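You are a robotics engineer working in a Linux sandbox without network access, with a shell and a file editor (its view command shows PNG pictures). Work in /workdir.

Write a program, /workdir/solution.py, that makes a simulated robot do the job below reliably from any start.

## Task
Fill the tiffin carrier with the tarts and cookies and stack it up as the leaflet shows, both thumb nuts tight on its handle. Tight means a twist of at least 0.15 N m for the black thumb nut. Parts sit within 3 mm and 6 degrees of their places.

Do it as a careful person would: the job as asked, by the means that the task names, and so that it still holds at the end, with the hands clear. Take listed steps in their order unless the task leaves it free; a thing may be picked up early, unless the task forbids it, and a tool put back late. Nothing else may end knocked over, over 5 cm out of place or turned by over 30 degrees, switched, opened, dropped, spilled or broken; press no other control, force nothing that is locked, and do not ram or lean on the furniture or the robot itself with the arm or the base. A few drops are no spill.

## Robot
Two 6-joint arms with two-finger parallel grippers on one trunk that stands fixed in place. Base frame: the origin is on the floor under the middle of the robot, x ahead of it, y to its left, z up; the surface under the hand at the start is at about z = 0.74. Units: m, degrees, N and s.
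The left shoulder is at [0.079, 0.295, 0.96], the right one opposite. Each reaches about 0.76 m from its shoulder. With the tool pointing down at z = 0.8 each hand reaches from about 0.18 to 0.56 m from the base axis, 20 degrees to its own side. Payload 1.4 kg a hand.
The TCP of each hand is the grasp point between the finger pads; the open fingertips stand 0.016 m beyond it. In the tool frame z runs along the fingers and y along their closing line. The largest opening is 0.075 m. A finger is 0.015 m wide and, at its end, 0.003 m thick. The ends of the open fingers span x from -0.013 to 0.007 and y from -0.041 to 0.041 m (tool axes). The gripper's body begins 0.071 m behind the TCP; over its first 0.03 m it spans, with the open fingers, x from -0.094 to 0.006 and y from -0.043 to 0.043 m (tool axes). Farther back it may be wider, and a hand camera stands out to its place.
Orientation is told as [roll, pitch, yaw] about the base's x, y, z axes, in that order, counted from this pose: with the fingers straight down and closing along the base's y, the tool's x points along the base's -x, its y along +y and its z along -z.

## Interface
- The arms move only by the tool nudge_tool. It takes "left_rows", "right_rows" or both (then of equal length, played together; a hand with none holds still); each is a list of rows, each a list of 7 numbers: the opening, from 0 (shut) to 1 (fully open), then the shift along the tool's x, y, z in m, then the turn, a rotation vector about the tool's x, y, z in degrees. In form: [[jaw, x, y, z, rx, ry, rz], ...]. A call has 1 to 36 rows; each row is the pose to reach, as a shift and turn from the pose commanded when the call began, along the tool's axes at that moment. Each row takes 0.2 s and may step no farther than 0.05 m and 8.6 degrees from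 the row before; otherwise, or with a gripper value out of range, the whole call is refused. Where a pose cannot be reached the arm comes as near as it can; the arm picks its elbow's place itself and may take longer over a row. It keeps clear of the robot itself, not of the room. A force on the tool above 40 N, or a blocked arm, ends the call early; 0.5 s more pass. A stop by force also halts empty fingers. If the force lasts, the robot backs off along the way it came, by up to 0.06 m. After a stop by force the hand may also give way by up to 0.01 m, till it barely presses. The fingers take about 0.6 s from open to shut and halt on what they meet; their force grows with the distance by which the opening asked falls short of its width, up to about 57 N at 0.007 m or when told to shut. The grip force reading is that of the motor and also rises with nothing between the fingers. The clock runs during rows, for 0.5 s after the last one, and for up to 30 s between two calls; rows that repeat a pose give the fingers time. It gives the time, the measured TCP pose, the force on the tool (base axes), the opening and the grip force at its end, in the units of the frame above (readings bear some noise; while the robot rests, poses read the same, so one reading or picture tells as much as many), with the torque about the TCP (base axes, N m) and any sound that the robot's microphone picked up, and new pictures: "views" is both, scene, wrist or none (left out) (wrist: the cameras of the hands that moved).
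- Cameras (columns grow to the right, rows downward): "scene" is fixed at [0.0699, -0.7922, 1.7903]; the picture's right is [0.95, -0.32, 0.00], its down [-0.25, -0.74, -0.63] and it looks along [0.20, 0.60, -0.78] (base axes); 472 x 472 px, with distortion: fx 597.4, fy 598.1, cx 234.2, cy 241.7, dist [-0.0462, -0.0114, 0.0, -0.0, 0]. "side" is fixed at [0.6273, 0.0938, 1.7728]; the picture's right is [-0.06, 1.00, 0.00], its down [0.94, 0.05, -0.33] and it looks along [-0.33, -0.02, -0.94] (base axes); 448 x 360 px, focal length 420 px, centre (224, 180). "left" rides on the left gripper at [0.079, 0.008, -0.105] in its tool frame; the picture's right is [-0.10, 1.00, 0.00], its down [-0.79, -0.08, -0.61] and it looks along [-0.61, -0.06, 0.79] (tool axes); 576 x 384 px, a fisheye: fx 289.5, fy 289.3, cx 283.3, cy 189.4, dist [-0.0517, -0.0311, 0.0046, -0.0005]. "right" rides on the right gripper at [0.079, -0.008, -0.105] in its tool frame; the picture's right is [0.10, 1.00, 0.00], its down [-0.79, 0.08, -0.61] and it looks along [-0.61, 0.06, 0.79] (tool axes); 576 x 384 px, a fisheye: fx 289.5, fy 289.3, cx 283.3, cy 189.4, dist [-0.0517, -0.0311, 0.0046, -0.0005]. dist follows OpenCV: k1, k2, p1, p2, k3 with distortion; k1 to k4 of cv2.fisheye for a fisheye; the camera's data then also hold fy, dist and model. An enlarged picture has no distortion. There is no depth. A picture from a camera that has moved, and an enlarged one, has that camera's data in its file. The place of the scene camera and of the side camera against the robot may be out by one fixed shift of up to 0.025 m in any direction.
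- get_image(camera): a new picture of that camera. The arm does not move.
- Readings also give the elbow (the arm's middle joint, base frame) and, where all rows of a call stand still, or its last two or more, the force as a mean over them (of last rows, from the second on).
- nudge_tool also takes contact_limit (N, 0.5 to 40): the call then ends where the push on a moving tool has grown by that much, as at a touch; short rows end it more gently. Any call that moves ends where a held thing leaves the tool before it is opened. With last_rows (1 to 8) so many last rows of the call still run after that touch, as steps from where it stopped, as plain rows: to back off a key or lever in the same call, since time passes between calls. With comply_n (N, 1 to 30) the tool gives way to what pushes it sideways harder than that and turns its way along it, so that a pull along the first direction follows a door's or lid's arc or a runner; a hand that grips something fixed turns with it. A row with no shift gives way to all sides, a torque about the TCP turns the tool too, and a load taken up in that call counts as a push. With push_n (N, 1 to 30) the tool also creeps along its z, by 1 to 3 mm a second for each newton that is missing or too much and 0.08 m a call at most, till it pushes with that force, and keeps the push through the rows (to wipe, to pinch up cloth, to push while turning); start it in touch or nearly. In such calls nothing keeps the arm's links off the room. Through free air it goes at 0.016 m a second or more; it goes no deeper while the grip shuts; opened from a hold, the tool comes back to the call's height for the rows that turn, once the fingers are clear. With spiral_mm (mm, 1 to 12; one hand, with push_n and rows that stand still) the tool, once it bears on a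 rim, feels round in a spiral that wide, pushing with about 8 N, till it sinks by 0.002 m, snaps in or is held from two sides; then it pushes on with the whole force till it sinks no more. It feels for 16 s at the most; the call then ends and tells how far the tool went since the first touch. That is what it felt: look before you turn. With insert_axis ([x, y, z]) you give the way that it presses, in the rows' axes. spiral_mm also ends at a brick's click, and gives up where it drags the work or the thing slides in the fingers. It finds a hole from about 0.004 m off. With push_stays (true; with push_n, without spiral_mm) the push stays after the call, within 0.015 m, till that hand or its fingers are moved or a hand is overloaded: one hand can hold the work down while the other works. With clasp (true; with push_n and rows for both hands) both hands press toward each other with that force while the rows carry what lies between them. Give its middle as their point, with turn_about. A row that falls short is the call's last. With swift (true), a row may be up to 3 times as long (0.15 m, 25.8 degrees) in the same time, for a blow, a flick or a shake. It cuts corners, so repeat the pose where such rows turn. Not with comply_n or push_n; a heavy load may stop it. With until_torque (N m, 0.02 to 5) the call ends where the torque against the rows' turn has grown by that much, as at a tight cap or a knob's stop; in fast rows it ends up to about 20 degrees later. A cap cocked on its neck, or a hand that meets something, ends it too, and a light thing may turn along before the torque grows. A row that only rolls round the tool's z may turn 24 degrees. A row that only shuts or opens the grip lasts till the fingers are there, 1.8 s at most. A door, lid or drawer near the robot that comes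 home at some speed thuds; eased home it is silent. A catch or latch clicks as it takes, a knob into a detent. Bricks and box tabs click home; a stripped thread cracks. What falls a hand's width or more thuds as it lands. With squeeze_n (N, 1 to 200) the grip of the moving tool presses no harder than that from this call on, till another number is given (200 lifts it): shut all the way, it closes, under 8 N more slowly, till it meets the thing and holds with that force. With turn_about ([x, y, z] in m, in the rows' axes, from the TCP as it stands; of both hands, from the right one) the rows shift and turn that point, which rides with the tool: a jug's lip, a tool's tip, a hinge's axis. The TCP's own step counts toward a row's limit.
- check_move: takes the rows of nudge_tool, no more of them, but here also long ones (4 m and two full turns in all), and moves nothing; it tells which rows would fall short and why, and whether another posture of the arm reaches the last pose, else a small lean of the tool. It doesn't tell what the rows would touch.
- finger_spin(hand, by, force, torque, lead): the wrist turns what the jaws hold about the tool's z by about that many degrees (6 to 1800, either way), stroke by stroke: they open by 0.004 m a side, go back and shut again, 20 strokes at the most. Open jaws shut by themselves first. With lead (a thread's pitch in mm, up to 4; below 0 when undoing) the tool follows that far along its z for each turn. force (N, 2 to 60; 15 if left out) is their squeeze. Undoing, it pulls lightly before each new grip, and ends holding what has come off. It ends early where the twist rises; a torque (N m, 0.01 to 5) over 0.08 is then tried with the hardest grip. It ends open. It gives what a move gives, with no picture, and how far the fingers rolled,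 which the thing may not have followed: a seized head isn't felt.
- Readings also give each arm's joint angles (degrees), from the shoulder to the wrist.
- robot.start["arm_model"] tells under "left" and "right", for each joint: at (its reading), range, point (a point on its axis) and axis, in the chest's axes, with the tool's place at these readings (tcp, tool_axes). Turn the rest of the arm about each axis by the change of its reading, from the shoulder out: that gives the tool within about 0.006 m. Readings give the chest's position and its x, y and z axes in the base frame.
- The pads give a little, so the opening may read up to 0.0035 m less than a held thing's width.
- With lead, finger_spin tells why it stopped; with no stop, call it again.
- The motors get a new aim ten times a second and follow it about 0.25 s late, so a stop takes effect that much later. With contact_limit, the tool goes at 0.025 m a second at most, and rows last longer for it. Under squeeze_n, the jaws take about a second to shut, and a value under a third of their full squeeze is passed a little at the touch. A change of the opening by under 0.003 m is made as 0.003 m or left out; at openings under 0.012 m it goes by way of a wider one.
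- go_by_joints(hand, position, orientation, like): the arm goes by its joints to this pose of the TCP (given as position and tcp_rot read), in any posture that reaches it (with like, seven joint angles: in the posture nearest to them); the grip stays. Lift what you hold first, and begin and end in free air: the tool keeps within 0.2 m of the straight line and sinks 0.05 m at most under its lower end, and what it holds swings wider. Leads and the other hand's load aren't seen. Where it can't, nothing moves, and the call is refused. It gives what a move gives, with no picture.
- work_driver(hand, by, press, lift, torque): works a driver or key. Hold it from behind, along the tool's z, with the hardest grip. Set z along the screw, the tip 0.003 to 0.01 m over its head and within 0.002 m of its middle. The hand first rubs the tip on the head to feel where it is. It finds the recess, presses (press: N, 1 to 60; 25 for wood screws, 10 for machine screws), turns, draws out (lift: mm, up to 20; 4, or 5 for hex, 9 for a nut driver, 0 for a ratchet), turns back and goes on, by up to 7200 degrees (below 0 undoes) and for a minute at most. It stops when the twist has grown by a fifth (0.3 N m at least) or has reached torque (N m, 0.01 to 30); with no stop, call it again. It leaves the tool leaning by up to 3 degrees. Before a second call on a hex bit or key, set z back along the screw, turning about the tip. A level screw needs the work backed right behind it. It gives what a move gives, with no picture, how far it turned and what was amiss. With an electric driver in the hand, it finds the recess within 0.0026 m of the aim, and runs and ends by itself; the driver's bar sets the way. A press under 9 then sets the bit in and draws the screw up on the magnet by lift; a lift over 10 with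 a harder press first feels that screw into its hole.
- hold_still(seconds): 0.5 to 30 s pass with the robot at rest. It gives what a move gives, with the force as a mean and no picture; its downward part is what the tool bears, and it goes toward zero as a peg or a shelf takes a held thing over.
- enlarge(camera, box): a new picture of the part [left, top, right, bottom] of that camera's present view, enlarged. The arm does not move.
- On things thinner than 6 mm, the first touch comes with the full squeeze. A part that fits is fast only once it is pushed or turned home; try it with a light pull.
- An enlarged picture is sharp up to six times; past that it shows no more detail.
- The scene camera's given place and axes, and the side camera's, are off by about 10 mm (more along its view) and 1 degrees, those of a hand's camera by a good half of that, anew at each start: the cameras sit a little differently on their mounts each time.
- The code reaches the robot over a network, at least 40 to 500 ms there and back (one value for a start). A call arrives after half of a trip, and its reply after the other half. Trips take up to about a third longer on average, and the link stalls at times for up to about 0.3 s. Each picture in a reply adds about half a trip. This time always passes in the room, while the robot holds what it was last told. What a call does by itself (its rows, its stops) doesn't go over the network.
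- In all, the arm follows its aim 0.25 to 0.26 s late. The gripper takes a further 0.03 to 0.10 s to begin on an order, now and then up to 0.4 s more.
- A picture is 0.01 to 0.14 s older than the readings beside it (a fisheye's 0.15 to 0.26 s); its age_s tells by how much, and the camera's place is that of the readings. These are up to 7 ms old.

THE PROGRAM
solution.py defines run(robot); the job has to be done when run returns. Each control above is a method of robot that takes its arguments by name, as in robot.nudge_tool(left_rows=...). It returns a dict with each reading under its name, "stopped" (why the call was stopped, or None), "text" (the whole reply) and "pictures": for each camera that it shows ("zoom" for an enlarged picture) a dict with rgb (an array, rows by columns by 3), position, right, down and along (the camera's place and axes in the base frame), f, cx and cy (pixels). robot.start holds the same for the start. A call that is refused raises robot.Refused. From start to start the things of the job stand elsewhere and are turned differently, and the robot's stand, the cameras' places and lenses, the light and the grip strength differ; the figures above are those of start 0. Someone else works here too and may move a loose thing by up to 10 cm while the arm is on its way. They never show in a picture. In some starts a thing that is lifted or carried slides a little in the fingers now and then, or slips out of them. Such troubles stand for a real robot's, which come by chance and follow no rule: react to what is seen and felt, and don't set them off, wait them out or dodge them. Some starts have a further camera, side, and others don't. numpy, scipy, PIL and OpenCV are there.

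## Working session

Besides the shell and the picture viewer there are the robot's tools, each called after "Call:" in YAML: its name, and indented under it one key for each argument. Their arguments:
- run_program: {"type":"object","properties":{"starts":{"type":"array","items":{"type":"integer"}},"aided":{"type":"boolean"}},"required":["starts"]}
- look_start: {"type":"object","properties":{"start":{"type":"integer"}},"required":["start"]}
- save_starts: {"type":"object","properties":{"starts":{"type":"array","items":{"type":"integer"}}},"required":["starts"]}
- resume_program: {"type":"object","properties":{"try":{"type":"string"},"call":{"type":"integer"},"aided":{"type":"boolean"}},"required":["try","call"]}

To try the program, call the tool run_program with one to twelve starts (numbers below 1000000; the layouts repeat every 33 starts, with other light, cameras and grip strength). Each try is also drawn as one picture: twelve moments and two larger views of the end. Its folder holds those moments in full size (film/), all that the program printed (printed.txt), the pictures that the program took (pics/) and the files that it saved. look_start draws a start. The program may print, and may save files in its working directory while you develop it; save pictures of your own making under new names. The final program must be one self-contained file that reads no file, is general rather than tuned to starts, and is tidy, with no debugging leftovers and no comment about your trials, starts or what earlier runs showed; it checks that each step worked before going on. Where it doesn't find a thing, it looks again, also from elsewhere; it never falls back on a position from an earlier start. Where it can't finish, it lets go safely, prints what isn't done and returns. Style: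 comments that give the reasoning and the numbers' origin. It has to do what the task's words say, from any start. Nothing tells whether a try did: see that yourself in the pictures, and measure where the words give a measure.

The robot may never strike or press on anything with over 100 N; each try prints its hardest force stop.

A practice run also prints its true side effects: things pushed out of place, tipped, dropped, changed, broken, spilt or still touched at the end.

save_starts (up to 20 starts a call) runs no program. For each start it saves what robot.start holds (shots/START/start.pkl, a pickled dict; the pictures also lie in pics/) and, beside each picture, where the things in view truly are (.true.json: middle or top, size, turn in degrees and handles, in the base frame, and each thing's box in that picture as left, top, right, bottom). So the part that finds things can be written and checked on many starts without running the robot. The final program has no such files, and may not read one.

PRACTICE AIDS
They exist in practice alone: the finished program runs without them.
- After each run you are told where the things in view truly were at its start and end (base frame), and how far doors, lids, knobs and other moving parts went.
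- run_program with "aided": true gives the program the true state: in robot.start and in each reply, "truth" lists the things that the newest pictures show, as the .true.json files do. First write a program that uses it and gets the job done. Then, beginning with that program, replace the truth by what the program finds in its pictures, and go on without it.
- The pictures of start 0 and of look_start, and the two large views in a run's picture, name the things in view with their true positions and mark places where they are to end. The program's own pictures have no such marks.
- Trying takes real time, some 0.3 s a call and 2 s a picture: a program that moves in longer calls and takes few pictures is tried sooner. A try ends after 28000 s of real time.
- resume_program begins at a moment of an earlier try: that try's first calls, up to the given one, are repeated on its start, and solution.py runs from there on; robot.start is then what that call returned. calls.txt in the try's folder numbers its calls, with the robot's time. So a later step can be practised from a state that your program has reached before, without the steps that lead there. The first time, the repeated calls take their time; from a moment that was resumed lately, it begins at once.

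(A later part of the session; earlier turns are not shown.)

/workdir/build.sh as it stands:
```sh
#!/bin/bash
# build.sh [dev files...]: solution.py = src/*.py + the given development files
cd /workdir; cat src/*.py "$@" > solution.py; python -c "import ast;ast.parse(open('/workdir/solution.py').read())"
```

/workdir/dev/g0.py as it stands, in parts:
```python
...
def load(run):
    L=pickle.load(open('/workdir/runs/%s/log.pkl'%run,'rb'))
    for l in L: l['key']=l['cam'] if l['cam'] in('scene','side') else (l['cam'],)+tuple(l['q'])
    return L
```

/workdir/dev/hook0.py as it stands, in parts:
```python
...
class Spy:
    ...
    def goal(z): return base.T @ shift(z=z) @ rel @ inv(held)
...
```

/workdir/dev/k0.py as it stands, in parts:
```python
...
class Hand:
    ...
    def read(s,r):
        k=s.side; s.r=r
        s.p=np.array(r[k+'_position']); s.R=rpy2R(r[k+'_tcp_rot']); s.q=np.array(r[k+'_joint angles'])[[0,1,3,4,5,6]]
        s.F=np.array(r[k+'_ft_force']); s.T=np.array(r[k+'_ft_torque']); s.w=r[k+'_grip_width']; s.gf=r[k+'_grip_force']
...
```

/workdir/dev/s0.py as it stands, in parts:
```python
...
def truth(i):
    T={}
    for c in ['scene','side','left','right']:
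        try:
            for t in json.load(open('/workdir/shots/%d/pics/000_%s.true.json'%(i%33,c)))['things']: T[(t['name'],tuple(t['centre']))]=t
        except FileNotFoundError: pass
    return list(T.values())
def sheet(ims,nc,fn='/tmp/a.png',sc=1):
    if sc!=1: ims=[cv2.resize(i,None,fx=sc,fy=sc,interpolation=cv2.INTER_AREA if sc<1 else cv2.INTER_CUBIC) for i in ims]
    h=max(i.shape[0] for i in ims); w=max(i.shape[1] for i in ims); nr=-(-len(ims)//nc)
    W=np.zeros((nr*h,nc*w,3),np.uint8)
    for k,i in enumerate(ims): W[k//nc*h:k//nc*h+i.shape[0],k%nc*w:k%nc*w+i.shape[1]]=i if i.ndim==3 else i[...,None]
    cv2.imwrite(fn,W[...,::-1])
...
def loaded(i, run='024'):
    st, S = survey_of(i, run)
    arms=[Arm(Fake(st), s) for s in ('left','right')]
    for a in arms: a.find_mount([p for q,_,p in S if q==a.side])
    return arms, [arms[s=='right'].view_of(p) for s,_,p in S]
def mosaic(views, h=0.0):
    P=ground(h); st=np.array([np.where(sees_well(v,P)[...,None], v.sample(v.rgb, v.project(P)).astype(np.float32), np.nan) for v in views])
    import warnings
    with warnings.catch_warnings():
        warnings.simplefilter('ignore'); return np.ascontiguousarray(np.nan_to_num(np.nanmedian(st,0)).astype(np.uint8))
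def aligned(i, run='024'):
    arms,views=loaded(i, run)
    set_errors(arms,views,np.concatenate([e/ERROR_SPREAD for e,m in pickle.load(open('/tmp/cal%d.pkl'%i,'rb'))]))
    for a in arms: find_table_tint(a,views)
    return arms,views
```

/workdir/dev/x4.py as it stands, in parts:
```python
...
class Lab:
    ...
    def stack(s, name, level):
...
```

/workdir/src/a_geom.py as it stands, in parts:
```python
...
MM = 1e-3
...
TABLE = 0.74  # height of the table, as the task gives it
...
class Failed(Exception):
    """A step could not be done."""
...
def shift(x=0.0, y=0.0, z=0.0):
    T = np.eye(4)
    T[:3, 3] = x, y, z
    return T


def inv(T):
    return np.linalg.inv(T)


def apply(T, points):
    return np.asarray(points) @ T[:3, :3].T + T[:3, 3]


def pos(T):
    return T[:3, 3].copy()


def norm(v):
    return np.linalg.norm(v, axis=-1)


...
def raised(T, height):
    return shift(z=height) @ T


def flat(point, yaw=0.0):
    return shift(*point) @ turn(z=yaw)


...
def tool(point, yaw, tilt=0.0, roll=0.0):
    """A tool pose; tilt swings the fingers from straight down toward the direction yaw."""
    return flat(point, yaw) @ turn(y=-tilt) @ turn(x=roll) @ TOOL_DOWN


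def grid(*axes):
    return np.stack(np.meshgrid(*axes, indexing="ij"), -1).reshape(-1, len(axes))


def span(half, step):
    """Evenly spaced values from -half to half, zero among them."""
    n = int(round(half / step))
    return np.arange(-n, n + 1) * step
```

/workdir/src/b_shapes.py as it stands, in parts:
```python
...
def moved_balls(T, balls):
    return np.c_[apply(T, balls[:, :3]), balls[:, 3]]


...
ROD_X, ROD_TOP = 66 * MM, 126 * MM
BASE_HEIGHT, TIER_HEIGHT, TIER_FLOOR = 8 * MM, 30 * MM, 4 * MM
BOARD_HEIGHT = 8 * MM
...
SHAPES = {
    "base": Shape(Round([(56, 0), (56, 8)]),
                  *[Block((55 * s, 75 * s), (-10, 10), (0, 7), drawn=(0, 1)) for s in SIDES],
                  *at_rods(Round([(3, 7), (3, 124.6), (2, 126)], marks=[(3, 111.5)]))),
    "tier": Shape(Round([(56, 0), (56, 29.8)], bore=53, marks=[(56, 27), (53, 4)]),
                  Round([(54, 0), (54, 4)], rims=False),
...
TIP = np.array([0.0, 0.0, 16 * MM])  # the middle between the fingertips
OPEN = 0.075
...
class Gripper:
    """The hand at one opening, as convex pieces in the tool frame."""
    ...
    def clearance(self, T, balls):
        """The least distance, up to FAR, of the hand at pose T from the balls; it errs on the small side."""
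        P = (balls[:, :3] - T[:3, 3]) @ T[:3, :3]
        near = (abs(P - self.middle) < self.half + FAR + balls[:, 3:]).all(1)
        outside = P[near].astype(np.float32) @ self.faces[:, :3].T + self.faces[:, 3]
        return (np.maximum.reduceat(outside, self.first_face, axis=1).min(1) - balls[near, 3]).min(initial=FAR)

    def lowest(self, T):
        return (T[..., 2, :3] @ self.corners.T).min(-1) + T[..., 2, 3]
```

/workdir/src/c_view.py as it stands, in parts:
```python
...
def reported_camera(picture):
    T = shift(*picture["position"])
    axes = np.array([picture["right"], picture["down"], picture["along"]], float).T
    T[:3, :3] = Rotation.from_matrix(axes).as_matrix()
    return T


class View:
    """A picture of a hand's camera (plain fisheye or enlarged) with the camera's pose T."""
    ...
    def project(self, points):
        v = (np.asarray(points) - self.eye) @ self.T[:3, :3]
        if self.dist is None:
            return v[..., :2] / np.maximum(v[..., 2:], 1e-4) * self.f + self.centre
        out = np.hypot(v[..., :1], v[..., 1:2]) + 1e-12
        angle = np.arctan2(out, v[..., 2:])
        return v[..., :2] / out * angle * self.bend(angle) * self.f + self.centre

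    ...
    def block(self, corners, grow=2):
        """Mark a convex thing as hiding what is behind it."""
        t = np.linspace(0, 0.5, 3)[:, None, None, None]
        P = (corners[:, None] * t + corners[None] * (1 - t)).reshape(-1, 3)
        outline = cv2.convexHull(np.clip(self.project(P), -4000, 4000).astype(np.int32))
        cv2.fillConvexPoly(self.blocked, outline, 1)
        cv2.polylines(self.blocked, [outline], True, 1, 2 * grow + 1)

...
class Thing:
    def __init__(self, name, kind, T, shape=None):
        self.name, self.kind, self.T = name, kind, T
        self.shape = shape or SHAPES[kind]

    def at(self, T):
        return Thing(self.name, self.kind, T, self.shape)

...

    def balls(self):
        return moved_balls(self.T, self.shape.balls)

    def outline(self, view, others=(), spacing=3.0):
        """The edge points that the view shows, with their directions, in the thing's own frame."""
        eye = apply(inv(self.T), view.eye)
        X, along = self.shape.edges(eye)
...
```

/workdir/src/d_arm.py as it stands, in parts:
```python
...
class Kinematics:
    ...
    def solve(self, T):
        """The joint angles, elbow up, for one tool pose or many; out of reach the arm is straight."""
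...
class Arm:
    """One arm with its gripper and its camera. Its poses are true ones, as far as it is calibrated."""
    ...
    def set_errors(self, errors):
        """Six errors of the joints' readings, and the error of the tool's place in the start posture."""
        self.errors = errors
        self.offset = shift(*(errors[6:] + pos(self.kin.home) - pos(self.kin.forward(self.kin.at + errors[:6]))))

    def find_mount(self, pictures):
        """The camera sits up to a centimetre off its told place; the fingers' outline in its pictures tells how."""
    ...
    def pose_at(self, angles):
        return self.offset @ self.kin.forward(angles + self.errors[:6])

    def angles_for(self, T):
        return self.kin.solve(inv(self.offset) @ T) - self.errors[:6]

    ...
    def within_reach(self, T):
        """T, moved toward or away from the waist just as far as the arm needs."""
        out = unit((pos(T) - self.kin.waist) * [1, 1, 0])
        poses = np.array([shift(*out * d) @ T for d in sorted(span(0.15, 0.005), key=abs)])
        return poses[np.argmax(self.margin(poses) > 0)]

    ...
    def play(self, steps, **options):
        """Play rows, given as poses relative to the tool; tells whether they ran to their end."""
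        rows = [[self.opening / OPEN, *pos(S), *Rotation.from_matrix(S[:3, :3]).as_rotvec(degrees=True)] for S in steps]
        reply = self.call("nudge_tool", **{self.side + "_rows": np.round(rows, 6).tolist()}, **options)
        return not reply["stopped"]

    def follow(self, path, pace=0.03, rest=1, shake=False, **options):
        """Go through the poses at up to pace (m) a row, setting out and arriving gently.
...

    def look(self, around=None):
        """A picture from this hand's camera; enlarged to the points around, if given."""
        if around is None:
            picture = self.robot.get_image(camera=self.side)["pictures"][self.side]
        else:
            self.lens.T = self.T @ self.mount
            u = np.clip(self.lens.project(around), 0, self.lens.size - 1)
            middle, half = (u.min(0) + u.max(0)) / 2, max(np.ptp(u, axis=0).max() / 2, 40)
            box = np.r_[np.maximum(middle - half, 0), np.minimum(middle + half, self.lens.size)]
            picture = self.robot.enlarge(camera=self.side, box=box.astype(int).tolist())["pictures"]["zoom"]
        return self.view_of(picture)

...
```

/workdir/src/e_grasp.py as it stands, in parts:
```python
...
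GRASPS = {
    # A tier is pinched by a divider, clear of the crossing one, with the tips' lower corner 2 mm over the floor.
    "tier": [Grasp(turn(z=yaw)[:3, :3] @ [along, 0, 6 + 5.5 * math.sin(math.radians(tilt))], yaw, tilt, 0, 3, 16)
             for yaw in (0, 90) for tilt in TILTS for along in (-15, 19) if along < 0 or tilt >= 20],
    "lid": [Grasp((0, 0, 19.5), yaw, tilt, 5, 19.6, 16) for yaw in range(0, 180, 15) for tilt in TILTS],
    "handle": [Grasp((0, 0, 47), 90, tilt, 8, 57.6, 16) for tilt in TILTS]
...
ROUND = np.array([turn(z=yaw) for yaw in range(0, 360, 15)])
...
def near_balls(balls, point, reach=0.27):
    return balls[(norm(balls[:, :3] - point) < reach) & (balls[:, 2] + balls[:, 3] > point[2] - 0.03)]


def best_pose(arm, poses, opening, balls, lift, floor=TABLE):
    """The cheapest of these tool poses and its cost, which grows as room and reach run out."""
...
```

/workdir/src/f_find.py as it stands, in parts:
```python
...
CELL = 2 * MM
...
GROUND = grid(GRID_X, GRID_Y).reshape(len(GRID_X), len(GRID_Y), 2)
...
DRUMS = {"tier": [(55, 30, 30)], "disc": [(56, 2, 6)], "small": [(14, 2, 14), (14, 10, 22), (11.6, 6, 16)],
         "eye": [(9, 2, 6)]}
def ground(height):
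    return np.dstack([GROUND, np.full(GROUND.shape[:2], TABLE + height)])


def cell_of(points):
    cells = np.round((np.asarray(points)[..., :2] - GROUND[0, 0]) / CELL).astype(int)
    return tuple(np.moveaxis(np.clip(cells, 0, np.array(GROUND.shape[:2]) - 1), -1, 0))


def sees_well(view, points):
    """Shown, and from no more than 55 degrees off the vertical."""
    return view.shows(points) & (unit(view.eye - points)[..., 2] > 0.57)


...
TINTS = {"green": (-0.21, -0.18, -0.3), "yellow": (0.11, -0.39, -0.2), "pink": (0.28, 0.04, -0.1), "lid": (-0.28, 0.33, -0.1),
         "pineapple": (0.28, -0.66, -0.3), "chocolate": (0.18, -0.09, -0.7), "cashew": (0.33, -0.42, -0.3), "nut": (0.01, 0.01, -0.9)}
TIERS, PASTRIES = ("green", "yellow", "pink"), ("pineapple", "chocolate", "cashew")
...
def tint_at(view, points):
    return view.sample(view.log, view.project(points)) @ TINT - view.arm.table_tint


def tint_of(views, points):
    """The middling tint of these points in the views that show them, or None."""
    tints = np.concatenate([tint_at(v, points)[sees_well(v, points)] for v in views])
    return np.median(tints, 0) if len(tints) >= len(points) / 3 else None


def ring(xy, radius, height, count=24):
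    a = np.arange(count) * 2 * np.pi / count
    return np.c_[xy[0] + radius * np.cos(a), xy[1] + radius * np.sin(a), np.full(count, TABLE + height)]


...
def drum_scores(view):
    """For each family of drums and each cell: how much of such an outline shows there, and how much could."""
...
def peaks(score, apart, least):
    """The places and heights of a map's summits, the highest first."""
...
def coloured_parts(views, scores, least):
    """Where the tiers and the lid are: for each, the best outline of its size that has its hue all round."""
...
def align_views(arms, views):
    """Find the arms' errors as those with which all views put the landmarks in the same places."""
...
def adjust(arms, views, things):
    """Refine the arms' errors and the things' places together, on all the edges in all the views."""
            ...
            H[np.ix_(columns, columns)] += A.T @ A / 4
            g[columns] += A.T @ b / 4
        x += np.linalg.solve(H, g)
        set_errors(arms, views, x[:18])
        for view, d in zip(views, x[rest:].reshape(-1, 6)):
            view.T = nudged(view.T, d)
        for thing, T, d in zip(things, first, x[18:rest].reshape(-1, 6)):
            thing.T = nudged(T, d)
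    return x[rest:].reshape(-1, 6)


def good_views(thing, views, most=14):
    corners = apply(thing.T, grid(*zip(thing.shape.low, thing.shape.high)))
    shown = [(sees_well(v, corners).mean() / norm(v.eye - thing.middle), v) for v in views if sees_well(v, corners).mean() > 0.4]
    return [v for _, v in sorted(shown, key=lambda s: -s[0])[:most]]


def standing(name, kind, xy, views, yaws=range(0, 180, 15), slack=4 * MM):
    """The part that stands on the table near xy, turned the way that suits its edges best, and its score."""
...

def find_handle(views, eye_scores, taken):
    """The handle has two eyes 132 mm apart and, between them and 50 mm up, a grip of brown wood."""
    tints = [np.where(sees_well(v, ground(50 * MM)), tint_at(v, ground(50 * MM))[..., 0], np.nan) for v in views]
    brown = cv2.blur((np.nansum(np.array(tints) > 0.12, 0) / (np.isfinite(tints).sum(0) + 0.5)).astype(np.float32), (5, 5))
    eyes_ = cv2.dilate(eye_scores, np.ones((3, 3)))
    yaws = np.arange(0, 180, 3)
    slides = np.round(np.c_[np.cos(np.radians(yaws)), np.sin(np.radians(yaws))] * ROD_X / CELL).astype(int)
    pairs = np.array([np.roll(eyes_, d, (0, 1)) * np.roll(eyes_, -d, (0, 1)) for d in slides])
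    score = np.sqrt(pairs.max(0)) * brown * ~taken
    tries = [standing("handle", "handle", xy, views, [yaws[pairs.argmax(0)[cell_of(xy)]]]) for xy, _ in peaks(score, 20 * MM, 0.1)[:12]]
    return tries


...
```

```bash
cd /workdir; python - <<'EOF'
s=open('src/f_find.py').read()
s=s[:s.index('def find_handle')]
s=s.replace("    return x[rest:].reshape(-1, 6)\n","")
s+='''def share(views, height, test):
    """For each cell, the share of the views in which its tint at this height passes the test."""
    points = ground(height)
    seen = np.array([sees_well(v, points) for v in views])
    return (np.array([test(tint_at(v, points)) for v in views]) & seen).sum(0) / np.maximum(seen.sum(0), 1).astype(np.float32)


def disc(radius):
    return cv2.getStructuringElement(cv2.MORPH_ELLIPSE, (2 * round(radius / CELL) + 1,) * 2)


def is_grey(tint):
    """The bare table, in light or shade, and steel."""
    return (norm(tint[..., :2]) < 0.09) & (tint[..., 2] > -0.65)


def is_wood(tint):
    return (tint[..., 0] > 0.12) & (tint[..., 1] < -0.6 * tint[..., 0]) & (tint[..., 1] > -2 * tint[..., 0])


def find_handles(views, eye_scores, free):
    """The handle has two eyes 132 mm apart and, between them and 50 mm up, a grip of brown wood."""
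    brown = cv2.blur(share(views, 50 * MM, lambda tint: tint[..., 0] > 0.12), (5, 5))
    eye_scores = cv2.dilate(eye_scores, disc(CELL))
    yaws = np.arange(0, 180, 3)
    slides = np.round(np.c_[np.cos(np.radians(yaws)), np.sin(np.radians(yaws))] * ROD_X / CELL).astype(int)
    pairs = np.array([np.roll(eye_scores, d, (0, 1)) * np.roll(eye_scores, -d, (0, 1)) for d in slides])
    return [standing("handle", "handle", xy, views, [yaws[pairs.argmax(0)[cell_of(xy)]]])
            for xy, _ in peaks(np.sqrt(pairs.max(0)) * brown * free, 20 * MM, 0.1)[:12]]


def top_tint(views, xy):
    return tint_of(views, np.r_[ring(xy, 9 * MM, 14 * MM), ring(xy, 4 * MM, 14 * MM, 8)])


def footprint(things, grow):
    mask = np.zeros(GROUND.shape[:2], np.uint8)
    for thing in things:
        cv2.fillConvexPoly(mask, cv2.convexHull(np.stack(cell_of(thing.balls())[::-1], -1).astype(np.int32)), 1)
    return cv2.dilate(mask, disc(grow)) > 0


def find_things(views, wanted, known=()):
    """The parts that these aligned views show on the table: the wanted large ones, and all small ones."""
    each = [drum_scores(view) for view in views]
    scores = {f: sum(s[f][0] * s[f][1] for s in each) / (sum(s[f][1] ** 2 for s in each) + 0.2) for f in DRUMS}
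    for family in scores:
        scores[family][footprint(known, 3 * MM)] = 0
    things = [standing(name, "lid" if name == "lid" else "tier", xy, views)[0]
              for name, xy in coloured_parts(views, scores, 0.3).items() if name in wanted]
    # The true base and handle score about 0.48, their best look-alikes about 0.3.
    if "base" in wanted:
        steel = cv2.blur(share(views, BASE_HEIGHT, is_grey), (30, 30)) > 0.8
        places = peaks(scores["disc"] * steel * ~footprint(things, 0), 50 * MM, 0.2)[:6]
        things += best_of([standing("base", "base", xy, views) for xy, _ in places], 0.36)
    if "handle" in wanted:
        things += best_of(find_handles(views, scores["eye"], ~footprint([*things, *known], 0)), 0.36)
    # A small part stands by itself on the table or the board, unlike a print on a carton or a label.
    floor = share(views, 0, lambda tint: is_grey(tint) | is_wood(tint))
    solid = np.concatenate([t.balls() for t in (*things, *known)] + [np.zeros((1, 4))])
    for xy, score in peaks(scores["small"], 22 * MM, 0.48):
        tint = top_tint(views, xy)
        alone = floor[cell_of(ring(xy, 26 * MM, 0))].mean() > 0.5 and (norm(solid[:, :2] - xy) - solid[:, 3]).min() > 8 * MM
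        if tint is not None and alone and not is_grey(tint):
            misfit, name = min((norm((tint - TINTS[n]) * [1, 1, 0.25]), n) for n in (*PASTRIES, "nut"))
            things.append(Thing(name, "nut" if name == "nut" else "pastry", flat([*xy, TABLE + (0 if name == "nut" else 3 * MM)])))
            things[-1].doubt = misfit + max(0.65 - score, 0)
            things[-1].score, things[-1].misfit = score, misfit
    return things


def best_of(scored, least):
    return [thing for thing, score in sorted(scored, key=lambda s: -s[1])[:1] if score > least]


def columns(mask, height, ball):
    """Balls over the top and the sides of a prism with this footprint."""
    step = round(1.5 * ball / CELL)
    inner = cv2.erode(mask.astype(np.uint8), disc(ball))
    side = GROUND[(inner > cv2.erode(inner, disc(CELL)))][::2]
    rows = [np.c_[xy, np.full((len(xy), 2), [TABLE + z, ball])]
            for xy, z in [(GROUND[::step, ::step][inner[::step, ::step] > 0], height - ball)]
            + [(side, z) for z in np.arange(height - ball, 0, -1.5 * ball)]]
    return np.concatenate(rows)


def find_clutter(views, things):
    """Balls that fill the board and whatever else stands about, and the cells where the table is bare."""
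    own = footprint(things, 12 * MM)
    wood = cv2.morphologyEx((share(views, BOARD_HEIGHT, is_wood) > 0.5).astype(np.uint8), cv2.MORPH_OPEN, disc(25 * MM))
    pieces, labels = cv2.connectedComponents(wood)
    board = np.zeros_like(wood)
    for label in range(1, pieces):
        cells = np.argwhere(labels == label)
        if norm(GROUND[tuple(cells.T)].mean(0) - np.mean([pos(t.T)[:2] for t in things if t.kind == "pastry"], 0)) < 0.2:
            cv2.fillConvexPoly(board, cv2.boxPoints(cv2.minAreaRect(cells[:, ::-1].astype(np.float32))).round().astype(np.int32), 1)
    # The label printer, the tallest thing that the hands come near, is 70 mm high. Beige is the room's floor.
    other = share(views, 30 * MM, lambda t: ~is_grey(t) & ~((t[..., 0] > 0) & (t[..., 1] < -0.1) & (t[..., 2] > -0.65))) > 0.7
    tall = cv2.morphologyEx((other & ~own & (board == 0)).astype(np.uint8), cv2.MORPH_OPEN, disc(5 * MM))
    tall = cv2.morphologyEx(cv2.morphologyEx(tall, cv2.MORPH_CLOSE, disc(35 * MM)), cv2.MORPH_OPEN, disc(18 * MM))
    # Between the parts' own places there is surely table, and neither its edge nor the leaflet.
    between = np.zeros_like(wood)
    cv2.fillConvexPoly(between, cv2.convexHull(np.array([cell_of(pos(t.T))[::-1] for t in things], np.int32)), 1)
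    bare = (between > 0) & (cv2.dilate(board | tall, disc(35 * MM)) == 0)
    return np.r_[columns(board, BOARD_HEIGHT, 4 * MM), columns(tall, 70 * MM, 6 * MM)], board > 0, bare, tall
'''
open('src/f_find.py','w').write(s)
EOF
cat > /tmp/t.py <<'EOF'
exec(open('/workdir/dev/s0.py').read())
ims=[]
for i in map(int,sys.argv[2:]):
    arms,views=aligned(i); things=find_things(views,(*TIERS,'lid','base','handle')); T=truth(i)
    def near(t): return min(T,key=lambda q:norm(pos(t.T)[:2]-q['centre'][:2]))
    print(i,[t.name for t in things if not hasattr(t,'score')],len(things)-6,' '.join('%s%d/%d'%(t.name[:2],t.score*100,t.misfit*100) for t in things if hasattr(t,'score') and t.name!='nut' and not(norm(pos(t.T)[:2]-near(t)['centre'][:2])<.015 and t.name[:4] in near(t)['name'])))
    B,board,bare,tall=find_clutter(views,[t for t in things if getattr(t,'doubt',0)<.2]); im=mosaic(views,.008)
    for m,c in((board,(255,255,0)),(bare,(0,255,0)),(tall,(255,0,0))): cv2.drawContours(im,cv2.findContours(m.astype(np.uint8),cv2.RETR_LIST,cv2.CHAIN_APPROX_NONE)[0],-1,c,1)
    for t in things:
        a,b=cell_of(pos(t.T)); cv2.putText(im,t.name[:2],(int(b)+5,int(a)-5),0,.4,(255,255,255))
    ims.append(im); print('   balls',len(B))
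pickle.dump(ims,open(sys.argv[1],'wb'))
EOF
export OMP_NUM_THREADS=1 OPENBLAS_NUM_THREADS=1; python /tmp/t.py /tmp/i1 0 2 3 4 5 7 > /tmp/o1 2>&1 & python /tmp/t.py /tmp/i2 11 12 14 17 22 26 > /tmp/o2 2>&1; wait; cat /tmp/o1 /tmp/o2; python -c "
exec(open('/workdir/dev/s0.py').read())
sheet([i[:330] for f in('/tmp/i1','/tmp/i2') for i in pickle.load(open(f,'rb'))],3,sc=.85)"
```

```text
0 ['yellow', 'pink', 'green', 'lid', 'base'] 16 ca53/60 ch48/22
   balls 5134
2 ['yellow', 'green', 'pink', 'lid', 'base', 'handle'] 16 pi52/43 ca49/67
   balls 4320
3 ['green', 'yellow', 'pink', 'lid', 'base', 'handle'] 17 ca56/58 ch52/18 ca48/11
   balls 4104
4 ['yellow', 'green', 'pink', 'lid', 'base', 'handle'] 16 ca50/68 pi49/43
   balls 3586
5 ['yellow', 'green', 'pink', 'lid', 'base'] 16 ca50/69 ca49/59
   balls 3974
7 ['yellow', 'pink', 'green', 'lid', 'base', 'handle'] 16 ca48/60
   balls 5270
11 ['yellow', 'green', 'pink', 'lid', 'base'] 15 ca54/61
   balls 6469
12 ['yellow', 'green', 'pink', 'lid', 'base', 'handle'] 16 ca49/20 ch48/24
   balls 3917
14 ['yellow', 'pink', 'green', 'lid', 'base'] 14 ca51/60
   balls 4304
17 ['yellow', 'green', 'lid', 'base'] 13 ca51/64
   balls 4418
22 ['yellow', 'green', 'pink', 'lid', 'base'] 15 ca53/60
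   balls 4184
26 ['yellow', 'green', 'pink', 'lid', 'base'] 14 ca51/60
   balls 4508
```

View /tmp/a.png

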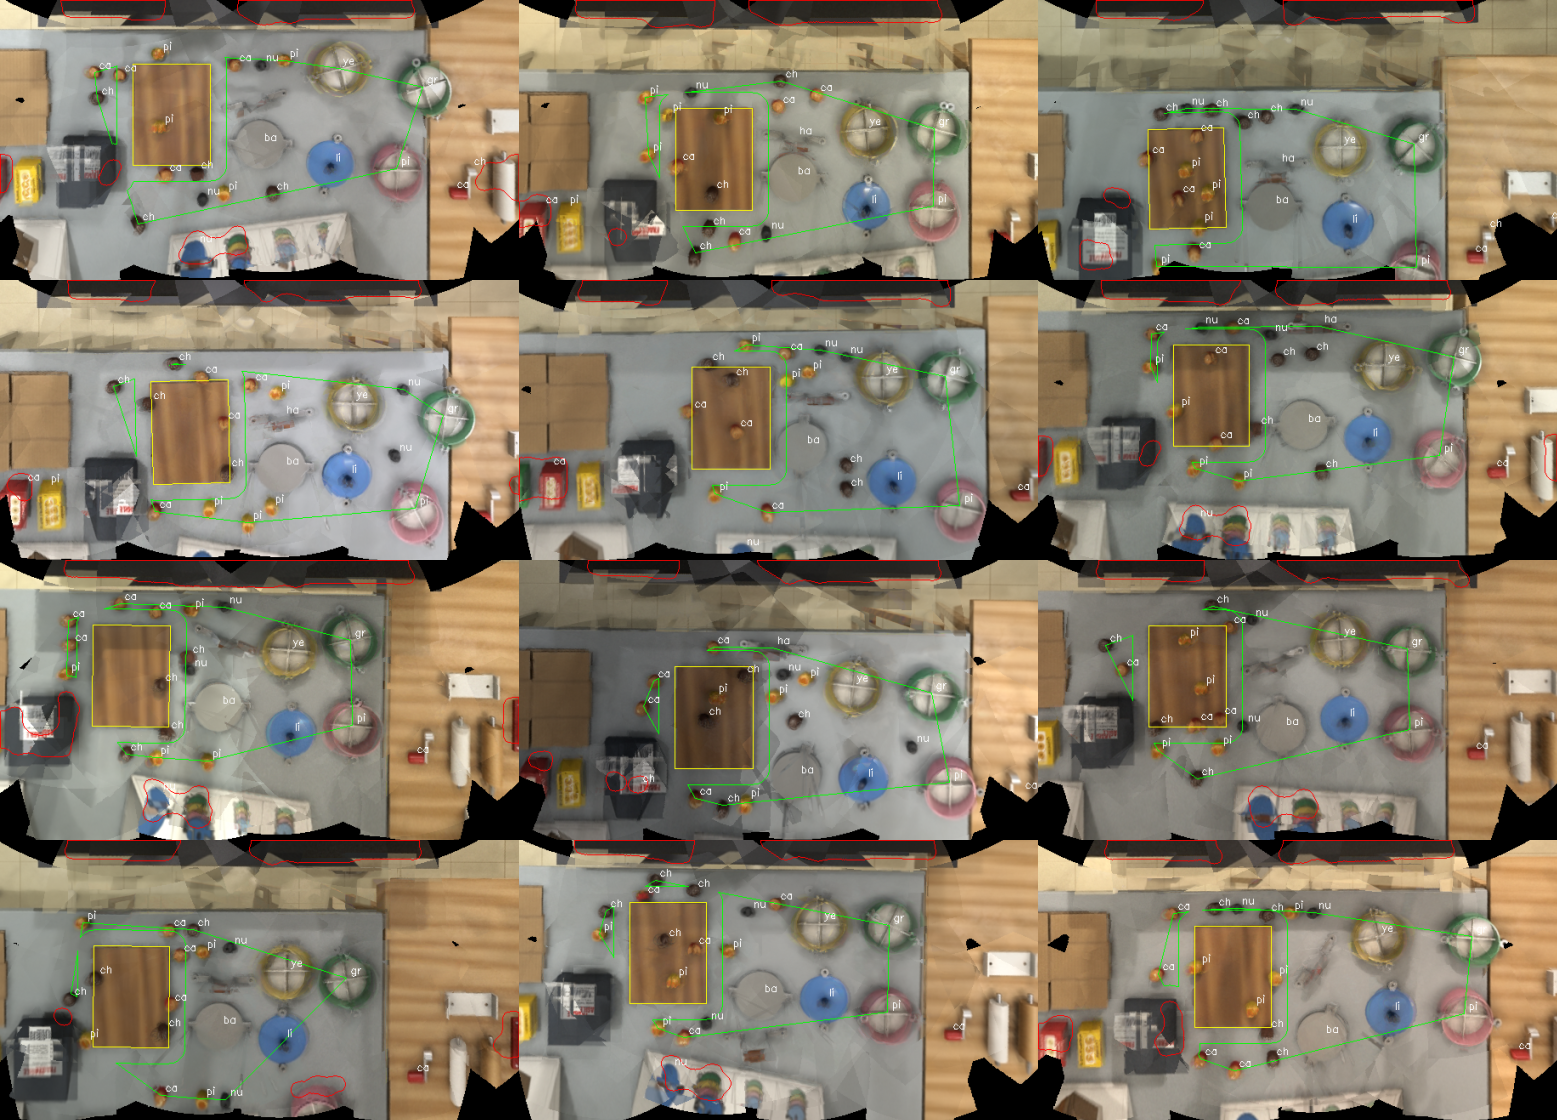

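```bash
cd /workdir; cat > /tmp/t.py <<'EOF'
exec(open('/workdir/dev/s0.py').read())
import warnings; warnings.simplefilter('ignore')
ims=[]
for i in (0,2,11,12,14,17):
    arms,views=aligned(i); P=ground(.03)
    t=np.array([np.where(sees_well(v,P)[...,None],tint_at(v,P),np.nan) for v in views]); m=np.nan_to_num(np.nanmedian(t,0))
    a=np.clip((m[...,2]+1.0)*200,0,255).astype(np.uint8)[60:330,:400]; b=np.clip((m[...,1]-m[...,0])*800+100,0,255).astype(np.uint8)[60:330,:400]
    ims+=[a,b]
    print(i,[round(float(np.nanmedian(x[...,2][is_grey(x)])),2) for x in t])
sheet(ims,4,sc=.9)
EOF
python /tmp/t.py
```

```text
0 [-0.06, -0.0, 0.0, 0.03, 0.06, -0.01, 0.01, -0.03, -0.03, -0.03, -0.01, 0.05]
2 [0.04, -0.02, 0.01, -0.03, 0.03, 0.03, -0.0, -0.12, -0.09, 0.06, -0.05, -0.01]
11 [-0.08, 0.0, 0.0, -0.1, 0.04, -0.04, -0.08, -0.02, -0.27, 0.05, -0.08, -0.16]
12 [-0.02, 0.02, -0.04, 0.06, 0.09, -0.02, -0.1, -0.01, 0.02, -0.01, 0.02, 0.0]
14 [-0.03, -0.02, -0.06, 0.01, 0.08, -0.01, -0.03, 0.01, 0.03, 0.08, -0.02, -0.06]
17 [0.0, -0.06, 0.02, -0.05, -0.01, -0.0, 0.08, 0.06, -0.02, 0.03, 0.03, -0.01]
```

View /tmp/a.png

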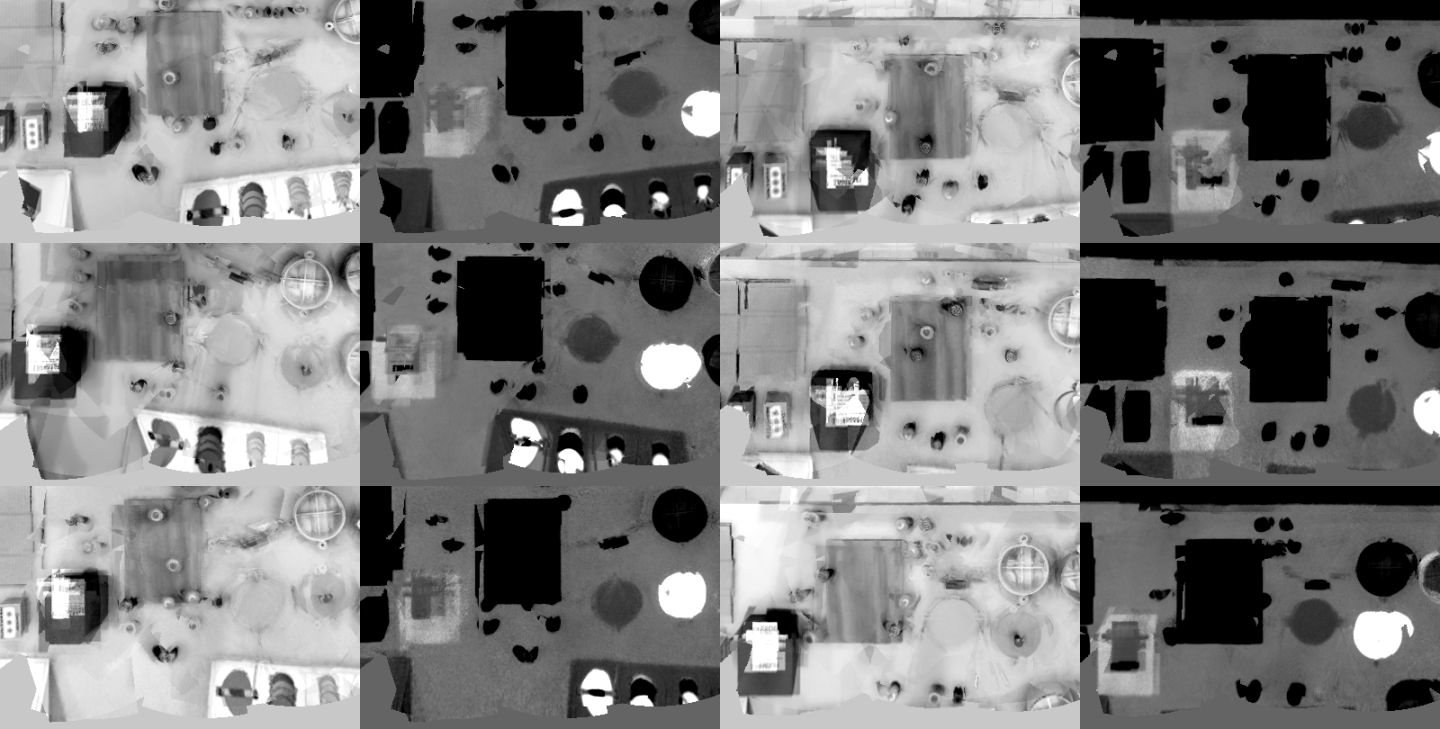

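```bash
cd /workdir; python - <<'EOF'
s=open('src/f_find.py').read()
s=s.replace('''    brown = cv2.blur(share(views, 50 * MM, lambda tint: tint[..., 0] > 0.12), (5, 5))
''','''    brown = share(views, 50 * MM, lambda tint: tint[..., 0] > 0.1)
    brown = cv2.blur(cv2.morphologyEx(brown, cv2.MORPH_TOPHAT, disc(20 * MM)), (5, 5))  # wide stretches of wood drop out
''')
a=s.index("    # The label printer"); b=s.index("    # Between the parts' own")
s=s[:a]+'''    # The dark label printer, 70 mm high with a white label on it, is the only tall thing among the parts.
    shade = ~footprint(things, 30 * MM)

    def dark(tint):
        mask = (tint[..., 2] < -0.55) & (tint[..., 0] < 0.03) & shade
        return cv2.morphologyEx(mask.astype(np.uint8), cv2.MORPH_CLOSE, disc(45 * MM)) > 0

    tall = cv2.morphologyEx(((share(views, 40 * MM, dark) > 0.7) & ~own).astype(np.uint8), cv2.MORPH_OPEN, disc(25 * MM))
'''+s[b:]
s=s.replace("    return (norm(tint[..., :2]) < 0.09) & (tint[..., 2] > -0.65)","    return (norm(tint[..., :2]) < 0.09) & (tint[..., 2] > -0.55)")
open('src/f_find.py','w').write(s)
EOF
cat > /tmp/t.py <<'EOF'
exec(open('/workdir/dev/s0.py').read())
ims=[]
for i in map(int,sys.argv[2:]):
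    arms,views=aligned(i); things=find_things(views,(*TIERS,'lid','base','handle')); T=truth(i)
    def near(t): return min(T,key=lambda q:norm(pos(t.T)[:2]-q['centre'][:2]))
    print(i,sum(not hasattr(t,'score') for t in things),'nuts',sum(t.name=='nut' and t.doubt<.2 for t in things),'missed',[(q['name'][:4],q['centre']) for q in T if min(norm(pos(t.T)[:2]-q['centre'][:2]) for t in things)>.015])
    B,board,bare,tall=find_clutter(views,[t for t in things if getattr(t,'doubt',0)<.2]); im=mosaic(views,.008)
    for m,c in((board,(255,255,0)),(bare,(0,255,0)),(tall,(255,0,0))): cv2.drawContours(im,cv2.findContours(m.astype(np.uint8),cv2.RETR_LIST,cv2.CHAIN_APPROX_NONE)[0],-1,c,1)
    ims.append(im)
pickle.dump(ims,open(sys.argv[1],'wb'))
EOF
export OMP_NUM_THREADS=1 OPENBLAS_NUM_THREADS=1; python /tmp/t.py /tmp/i1 0 2 3 4 5 7 > /tmp/o1 2>&1 & python /tmp/t.py /tmp/i2 11 12 14 17 22 26 > /tmp/o2 2>&1; wait; cat /tmp/o1 /tmp/o2; python -c "
exec(open('/workdir/dev/s0.py').read())
sheet([i[:330,:400] for f in('/tmp/i1','/tmp/i2') for i in pickle.load(open(f,'rb'))],4,sc=.7)"
```

```text
0 6 nuts 2 missed []
2 6 nuts 2 missed []
3 6 nuts 2 missed []
4 6 nuts 2 missed []
5 6 nuts 2 missed []
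7 6 nuts 2 missed []
11 6 nuts 2 missed []
12 6 nuts 2 missed []
14 6 nuts 2 missed []
17 5 nuts 2 missed [('pink', [0.737, 0.18, 0.755])]
22 6 nuts 2 missed []
26 6 nuts 2 missed []
```

View /tmp/a.png

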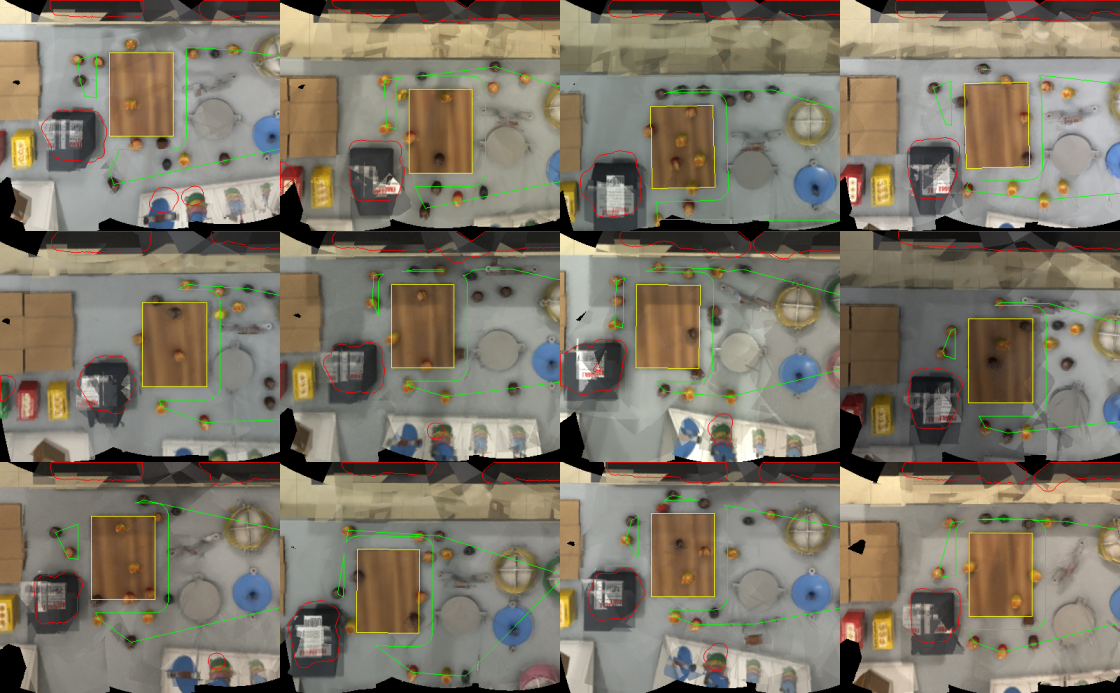

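```bash
cd /workdir; python - <<'EOF'
s=open('src/f_find.py').read()
s=s.replace("    shade = ~footprint(things, 30 * MM)\n","    open_table = ~footprint(things, 30 * MM) & (GROUND[..., 0] > 0.27)  # nearer, the views may show the robot's dark stand\n").replace("(tint[..., 0] < 0.03) & shade","(tint[..., 0] < 0.03) & open_table")
s=s.replace("board > 0, bare, tall","board > 0, bare").replace("            things[-1].score, things[-1].misfit = score, misfit\n","")
open('src/f_find.py','w').write(s)
s=open('src/c_view.py').read()
s=s.replace('''        self.shape = shape or SHAPES[kind]
''','''        self.shape = shape or SHAPES[kind]
        self.doubt = 0.0  # how unlike its name it looked from afar
''').replace('''    def balls(self):
        return moved_balls(self.T, self.shape.balls)
''','''    def balls(self):
        return moved_balls(self.T, self.shape.balls)

    def corners(self, grow=0.0):
        return apply(self.T, grid(*zip(self.shape.low - grow, self.shape.high + grow)))
''')
open('src/c_view.py','w').write(s)
s=open('src/f_find.py').read()
s=s.replace("    corners = apply(thing.T, grid(*zip(thing.shape.low, thing.shape.high)))\n","    corners = thing.corners()\n")
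open('src/f_find.py','w').write(s)
EOF
cat > src/g_room.py <<'EOF'
# ---------------------------------------------------------------------------------------------
# What stands where, and the ways through it.
# ---------------------------------------------------------------------------------------------
# The robot's own body, as check_move keeps clear of it: a beam that ends at x = 0.165 and z = 0.85, and a
# column under each shoulder.
BODY = np.concatenate([np.c_[centres, np.full(len(centres), radius)] for centres, radius in (
    (grid([0.155], span(0.55, 0.012), np.arange(0.75, 0.845, 0.015)), 0.01),
    (grid(np.arange(0.03, 0.15, 0.02), span(0.56, 0.02), [0.835]), 0.015),
    (grid([0.06], [-0.3, 0.3], np.arange(0.85, 1.06, 0.03)), 0.055))])
# Where the left hand looks from (point, yaw, tilt); the right one mirrors it. Together they show each
# place within reach at least twice, over the height of the finished carrier, from postures of all kinds.
LOOKOUTS = (((0.24, 0.28, 0.96), 0, 0), ((0.25, 0.07, 0.96), -10, 0), ((0.40, 0.10, 0.96), 30, 5), ((0.48, 0.08, 1.0), -40, 25),
            ((0.40, 0.35, 0.96), -60, 0), ((0.48, 0.28, 1.02), 0, 20), ((0.48, 0.36, 0.96), 55, 15))
REST = (0.2, 0.47, 0.97), 50, 0
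LARGE = (*TIERS, "lid", "handle")


class Room:
    def __init__(self, robot):
        self.arms = [Arm(robot, side) for side in ("left", "right")]
        self.carrier = None  # the base with all that is stacked on it
        self.filling = []  # the poses, in the carrier's frame, of the pastries in the open tier
        self.loose, self.stacked = [], []
        self.clutter = np.zeros((0, 4))

    def other(self, arm):
        return self.arms[1 - self.arms.index(arm)]

    def things(self, but=None):
        filling = [Thing("filling", "pastry", self.carrier.T @ T) for T in self.filling]
        return [t for t in (*self.loose, self.carrier, *filling) if t and t is not but]

    def balls(self, but=None):
        return np.concatenate([BODY, self.clutter] + [t.balls() for t in self.things(but)])

    @staticmethod
    def own_pose(arm, point, yaw, tilt):
        side = 1 if arm.side == "left" else -1
        return tool(np.multiply(point, [1, side, 1]), yaw * side, tilt)

    def route(self, arm, goal, load=None):
        """Go to goal: straight up, across by the joints at the least height that is clear, and straight down."""
        start, balls = arm.T, self.balls(load)
        hand = Gripper.at(max(arm.width, arm.opening))
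        held = load and inv(start) @ load.T

        def clear(T):
            if hand.lowest(T) < TABLE + 0.02 or hand.clearance(T, near_balls(balls, pos(T))) < 0.012:
                return False
            if not load:
                return True
            there = load.at(T @ held)
            under, own = balls[norm(balls[:, :2] - there.middle[:2]) < load.shape.radius + 0.015], there.balls()
            return (under[:, 2] + under[:, 3]).max(initial=TABLE) + 0.012 < (own[:, 2] - own[:, 3]).min()

        for height in np.arange(min(start[2, 3], goal[2, 3]), 1.1, 0.015):
            up, down = ([arm.within_reach(raised(T, h)) for h in np.arange(0, max(height - T[2, 3], 0) + 0.01, 0.015)]
                        for T in (start, goal))
            a, b = arm.angles_for(up[-1]), arm.angles_for(down[-1])
            across = [arm.pose_at(angles) for angles in np.linspace(a, b, 2 + int(abs(b - a).max() / 2.5))]
            if all(map(clear, across)):
                break
        else:
            raise Failed("there is no clear way for the %s hand" % arm.side)
        if not arm.follow(up[1:] + across[1:] + down[:0:-1][1:] + [goal], rest=0, shake=True):
            raise Failed("the %s hand was stopped on its way: %s" % (arm.side, arm.reply["stopped"]))
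        if load:
            load.T = arm.T @ held

    def park(self, arm):
        rest = self.own_pose(arm, *REST)
        if norm(pos(rest) - pos(arm.T)) > 0.03:
            self.route(arm, rest)

    def tour(self, sway=0.0):
        """A picture from each lookout; sway shifts them all, for another look."""
        pictures = []
        for arm in self.arms:
            self.park(self.other(arm))
            arm.opening = OPEN
            for point, yaw, tilt in LOOKOUTS:
                self.route(arm, arm.within_reach(self.own_pose(arm, np.add(point, [0, 0.04 * sway, 0]), yaw + 20 * sway, tilt)))
                pictures.append((arm, arm.picture()))
        return pictures

    def first_survey(self):
        """Calibrate the cameras and the arms, and find everything."""
        pictures = []
        for sway in (0, 1, -1):
            pictures += self.tour(sway)
            for arm in self.arms:
                arm.find_mount([picture for owner, picture in pictures if owner is arm])
                arm.set_errors(np.zeros(9))
            views = [arm.view_of(picture, OPEN) for arm, picture in pictures]
            align_views(self.arms, views)
            found = find_things(views, ("base", *LARGE))
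            if sum(t.name in ("base", *LARGE) for t in found) == 6:
                break
        sure = [t for t in found if t.doubt < 0.2]
        if not any(t.name == "base" for t in sure):
            raise Failed("the carrier's base is not to be seen")
        adjust(self.arms, views, sure)
        self.carrier = next(t for t in found if t.name == "base")
        self.loose = [t for t in found if t is not self.carrier]
        self.clutter, self.board, self.bare = find_clutter(views, sure)
        return pictures, views


EOF
python - <<'EOF'
s=open('/workdir/src/d_arm.py').read()
a=s.index("    def look(self")
s=s[:a]+'''    def picture(self):
        return self.robot.get_image(camera=self.side)["pictures"][self.side]

    def look(self, around=None):
        """A view from this hand's camera; enlarged to the points around, if given."""
        if around is None:
            return self.view_of(self.picture(), self.width)
        self.lens.T = self.T @ self.mount
        u = np.clip(self.lens.project(around), 0, self.lens.size - 1)
        middle, half = (u.min(0) + u.max(0)) / 2, max(np.ptp(u, axis=0).max() / 2, 40)
        box = np.r_[np.maximum(middle - half, 0), np.minimum(middle + half, self.lens.size)]
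        return self.view_of(self.robot.enlarge(camera=self.side, box=box.astype(int).tolist())["pictures"]["zoom"], self.width)

    def view_of(self, picture, opening):
        angles = self.kin.solve(reported_camera(picture) @ inv(self.told_mount))
        T = self.pose_at(angles)
        view = View(picture, T @ self.mount)
        view.arm, view.angles = self, angles
        for piece in Gripper.at(opening).seen:
            view.block(apply(T, piece))
        return view


'''
open('/workdir/src/d_arm.py','w').write(s)
s=open('/workdir/dev/s0.py').read()
s=s.replace(".view_of(p)",".view_of(p,OPEN)")
open('/workdir/dev/s0.py','w').write(s)
EOF
printf '\n\n' >> src/f_find.py
cat > dev/x13.py <<'EOF'
VERBOSE = False
_vo = Arm.view_of
def view_of(a, p, w):
    v = _vo(a, p, w); v.picture = p; v.w = w; return v
Arm.view_of = view_of
def run(robot):
    R = Room(Spy(robot)); t0 = time.time(); pics, views = R.first_survey()
    D = dict(start=robot.start, pics=[(a.side, None, p) for a, p in pics], cal=[(a.errors, a.mount, a.table_tint) for a in R.arms], things=[(t.name, t.kind, t.T, t.doubt) for t in R.things()], close=[], board=R.board)
    pickle.dump((robot.start, D['pics']), open('survey.pkl', 'wb')); log = []
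    for arm in R.arms[::-1]:
        R.park(R.other(arm)); arm.opening = .041
        for t in R.loose:
            if t.kind not in ('pastry', 'nut') or t.doubt > .7: continue
            B = near_balls(R.balls(t), pos(t.T)); opts = []
            for a in R.arms:
                for g in GRASPS['pastry'][1::3]:
                    c, P = best_pose(a, t.T @ ROUND @ g.T, g.opening, B, .05); opts.append((c + g.cost, a, P))
            c, a, P = min(opts, key=lambda o: o[0])
            if a is not arm or c > 50: continue
            try: R.route(arm, raised(P, .045))
            except Failed as e: print(e); continue
            v = arm.look(t.corners(.012)); D['close'].append((arm.side, v.picture, v.w, t.name, t.T, t.doubt))
        cells = GROUND[R.bare][::20]; B = R.balls(); free = [xy for xy in cells if norm(B[:, :2] - xy).min() > .04]
        want = np.array([.36, .15 if arm.side == 'left' else -.05]); xy = min(free, key=lambda p: norm(p - want))
        cs = [best_pose(arm, flat([*xy, TABLE + .004]) @ ROUND @ tool([0, 0, 0], 0, tl) @ shift(*-TIP), .002, near_balls(B, np.r_[xy, TABLE]), .05) + (tl,) for tl in (10, 20, 30)]
        c, P, tl = min(cs, key=lambda c: c[0])
        if c < 20:
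            arm.opening = 0.0; R.route(arm, raised(P, .03)); arm.follow([raised(P, .004)], pace=.008, shake=True); z = []
            for k in range(8):
                arm.play([inv(arm.T) @ raised(arm.T, -.0025)]); z.append((Gripper.at(0).lowest(arm.T) - TABLE) * 1000)
            log.append('%s tilt %d %s' % (arm.side, tl, np.array(z).round(1))); arm.follow([raised(arm.T, .05)])
    pickle.dump(D, open('close.pkl', 'wb')); print('\n'.join(log)); print(len(D['close']), len(pics), '%.0f s' % (time.time() - t0))
EOF
./build.sh dev/hook0.py dev/x13.py
```

```text
(no output)
```

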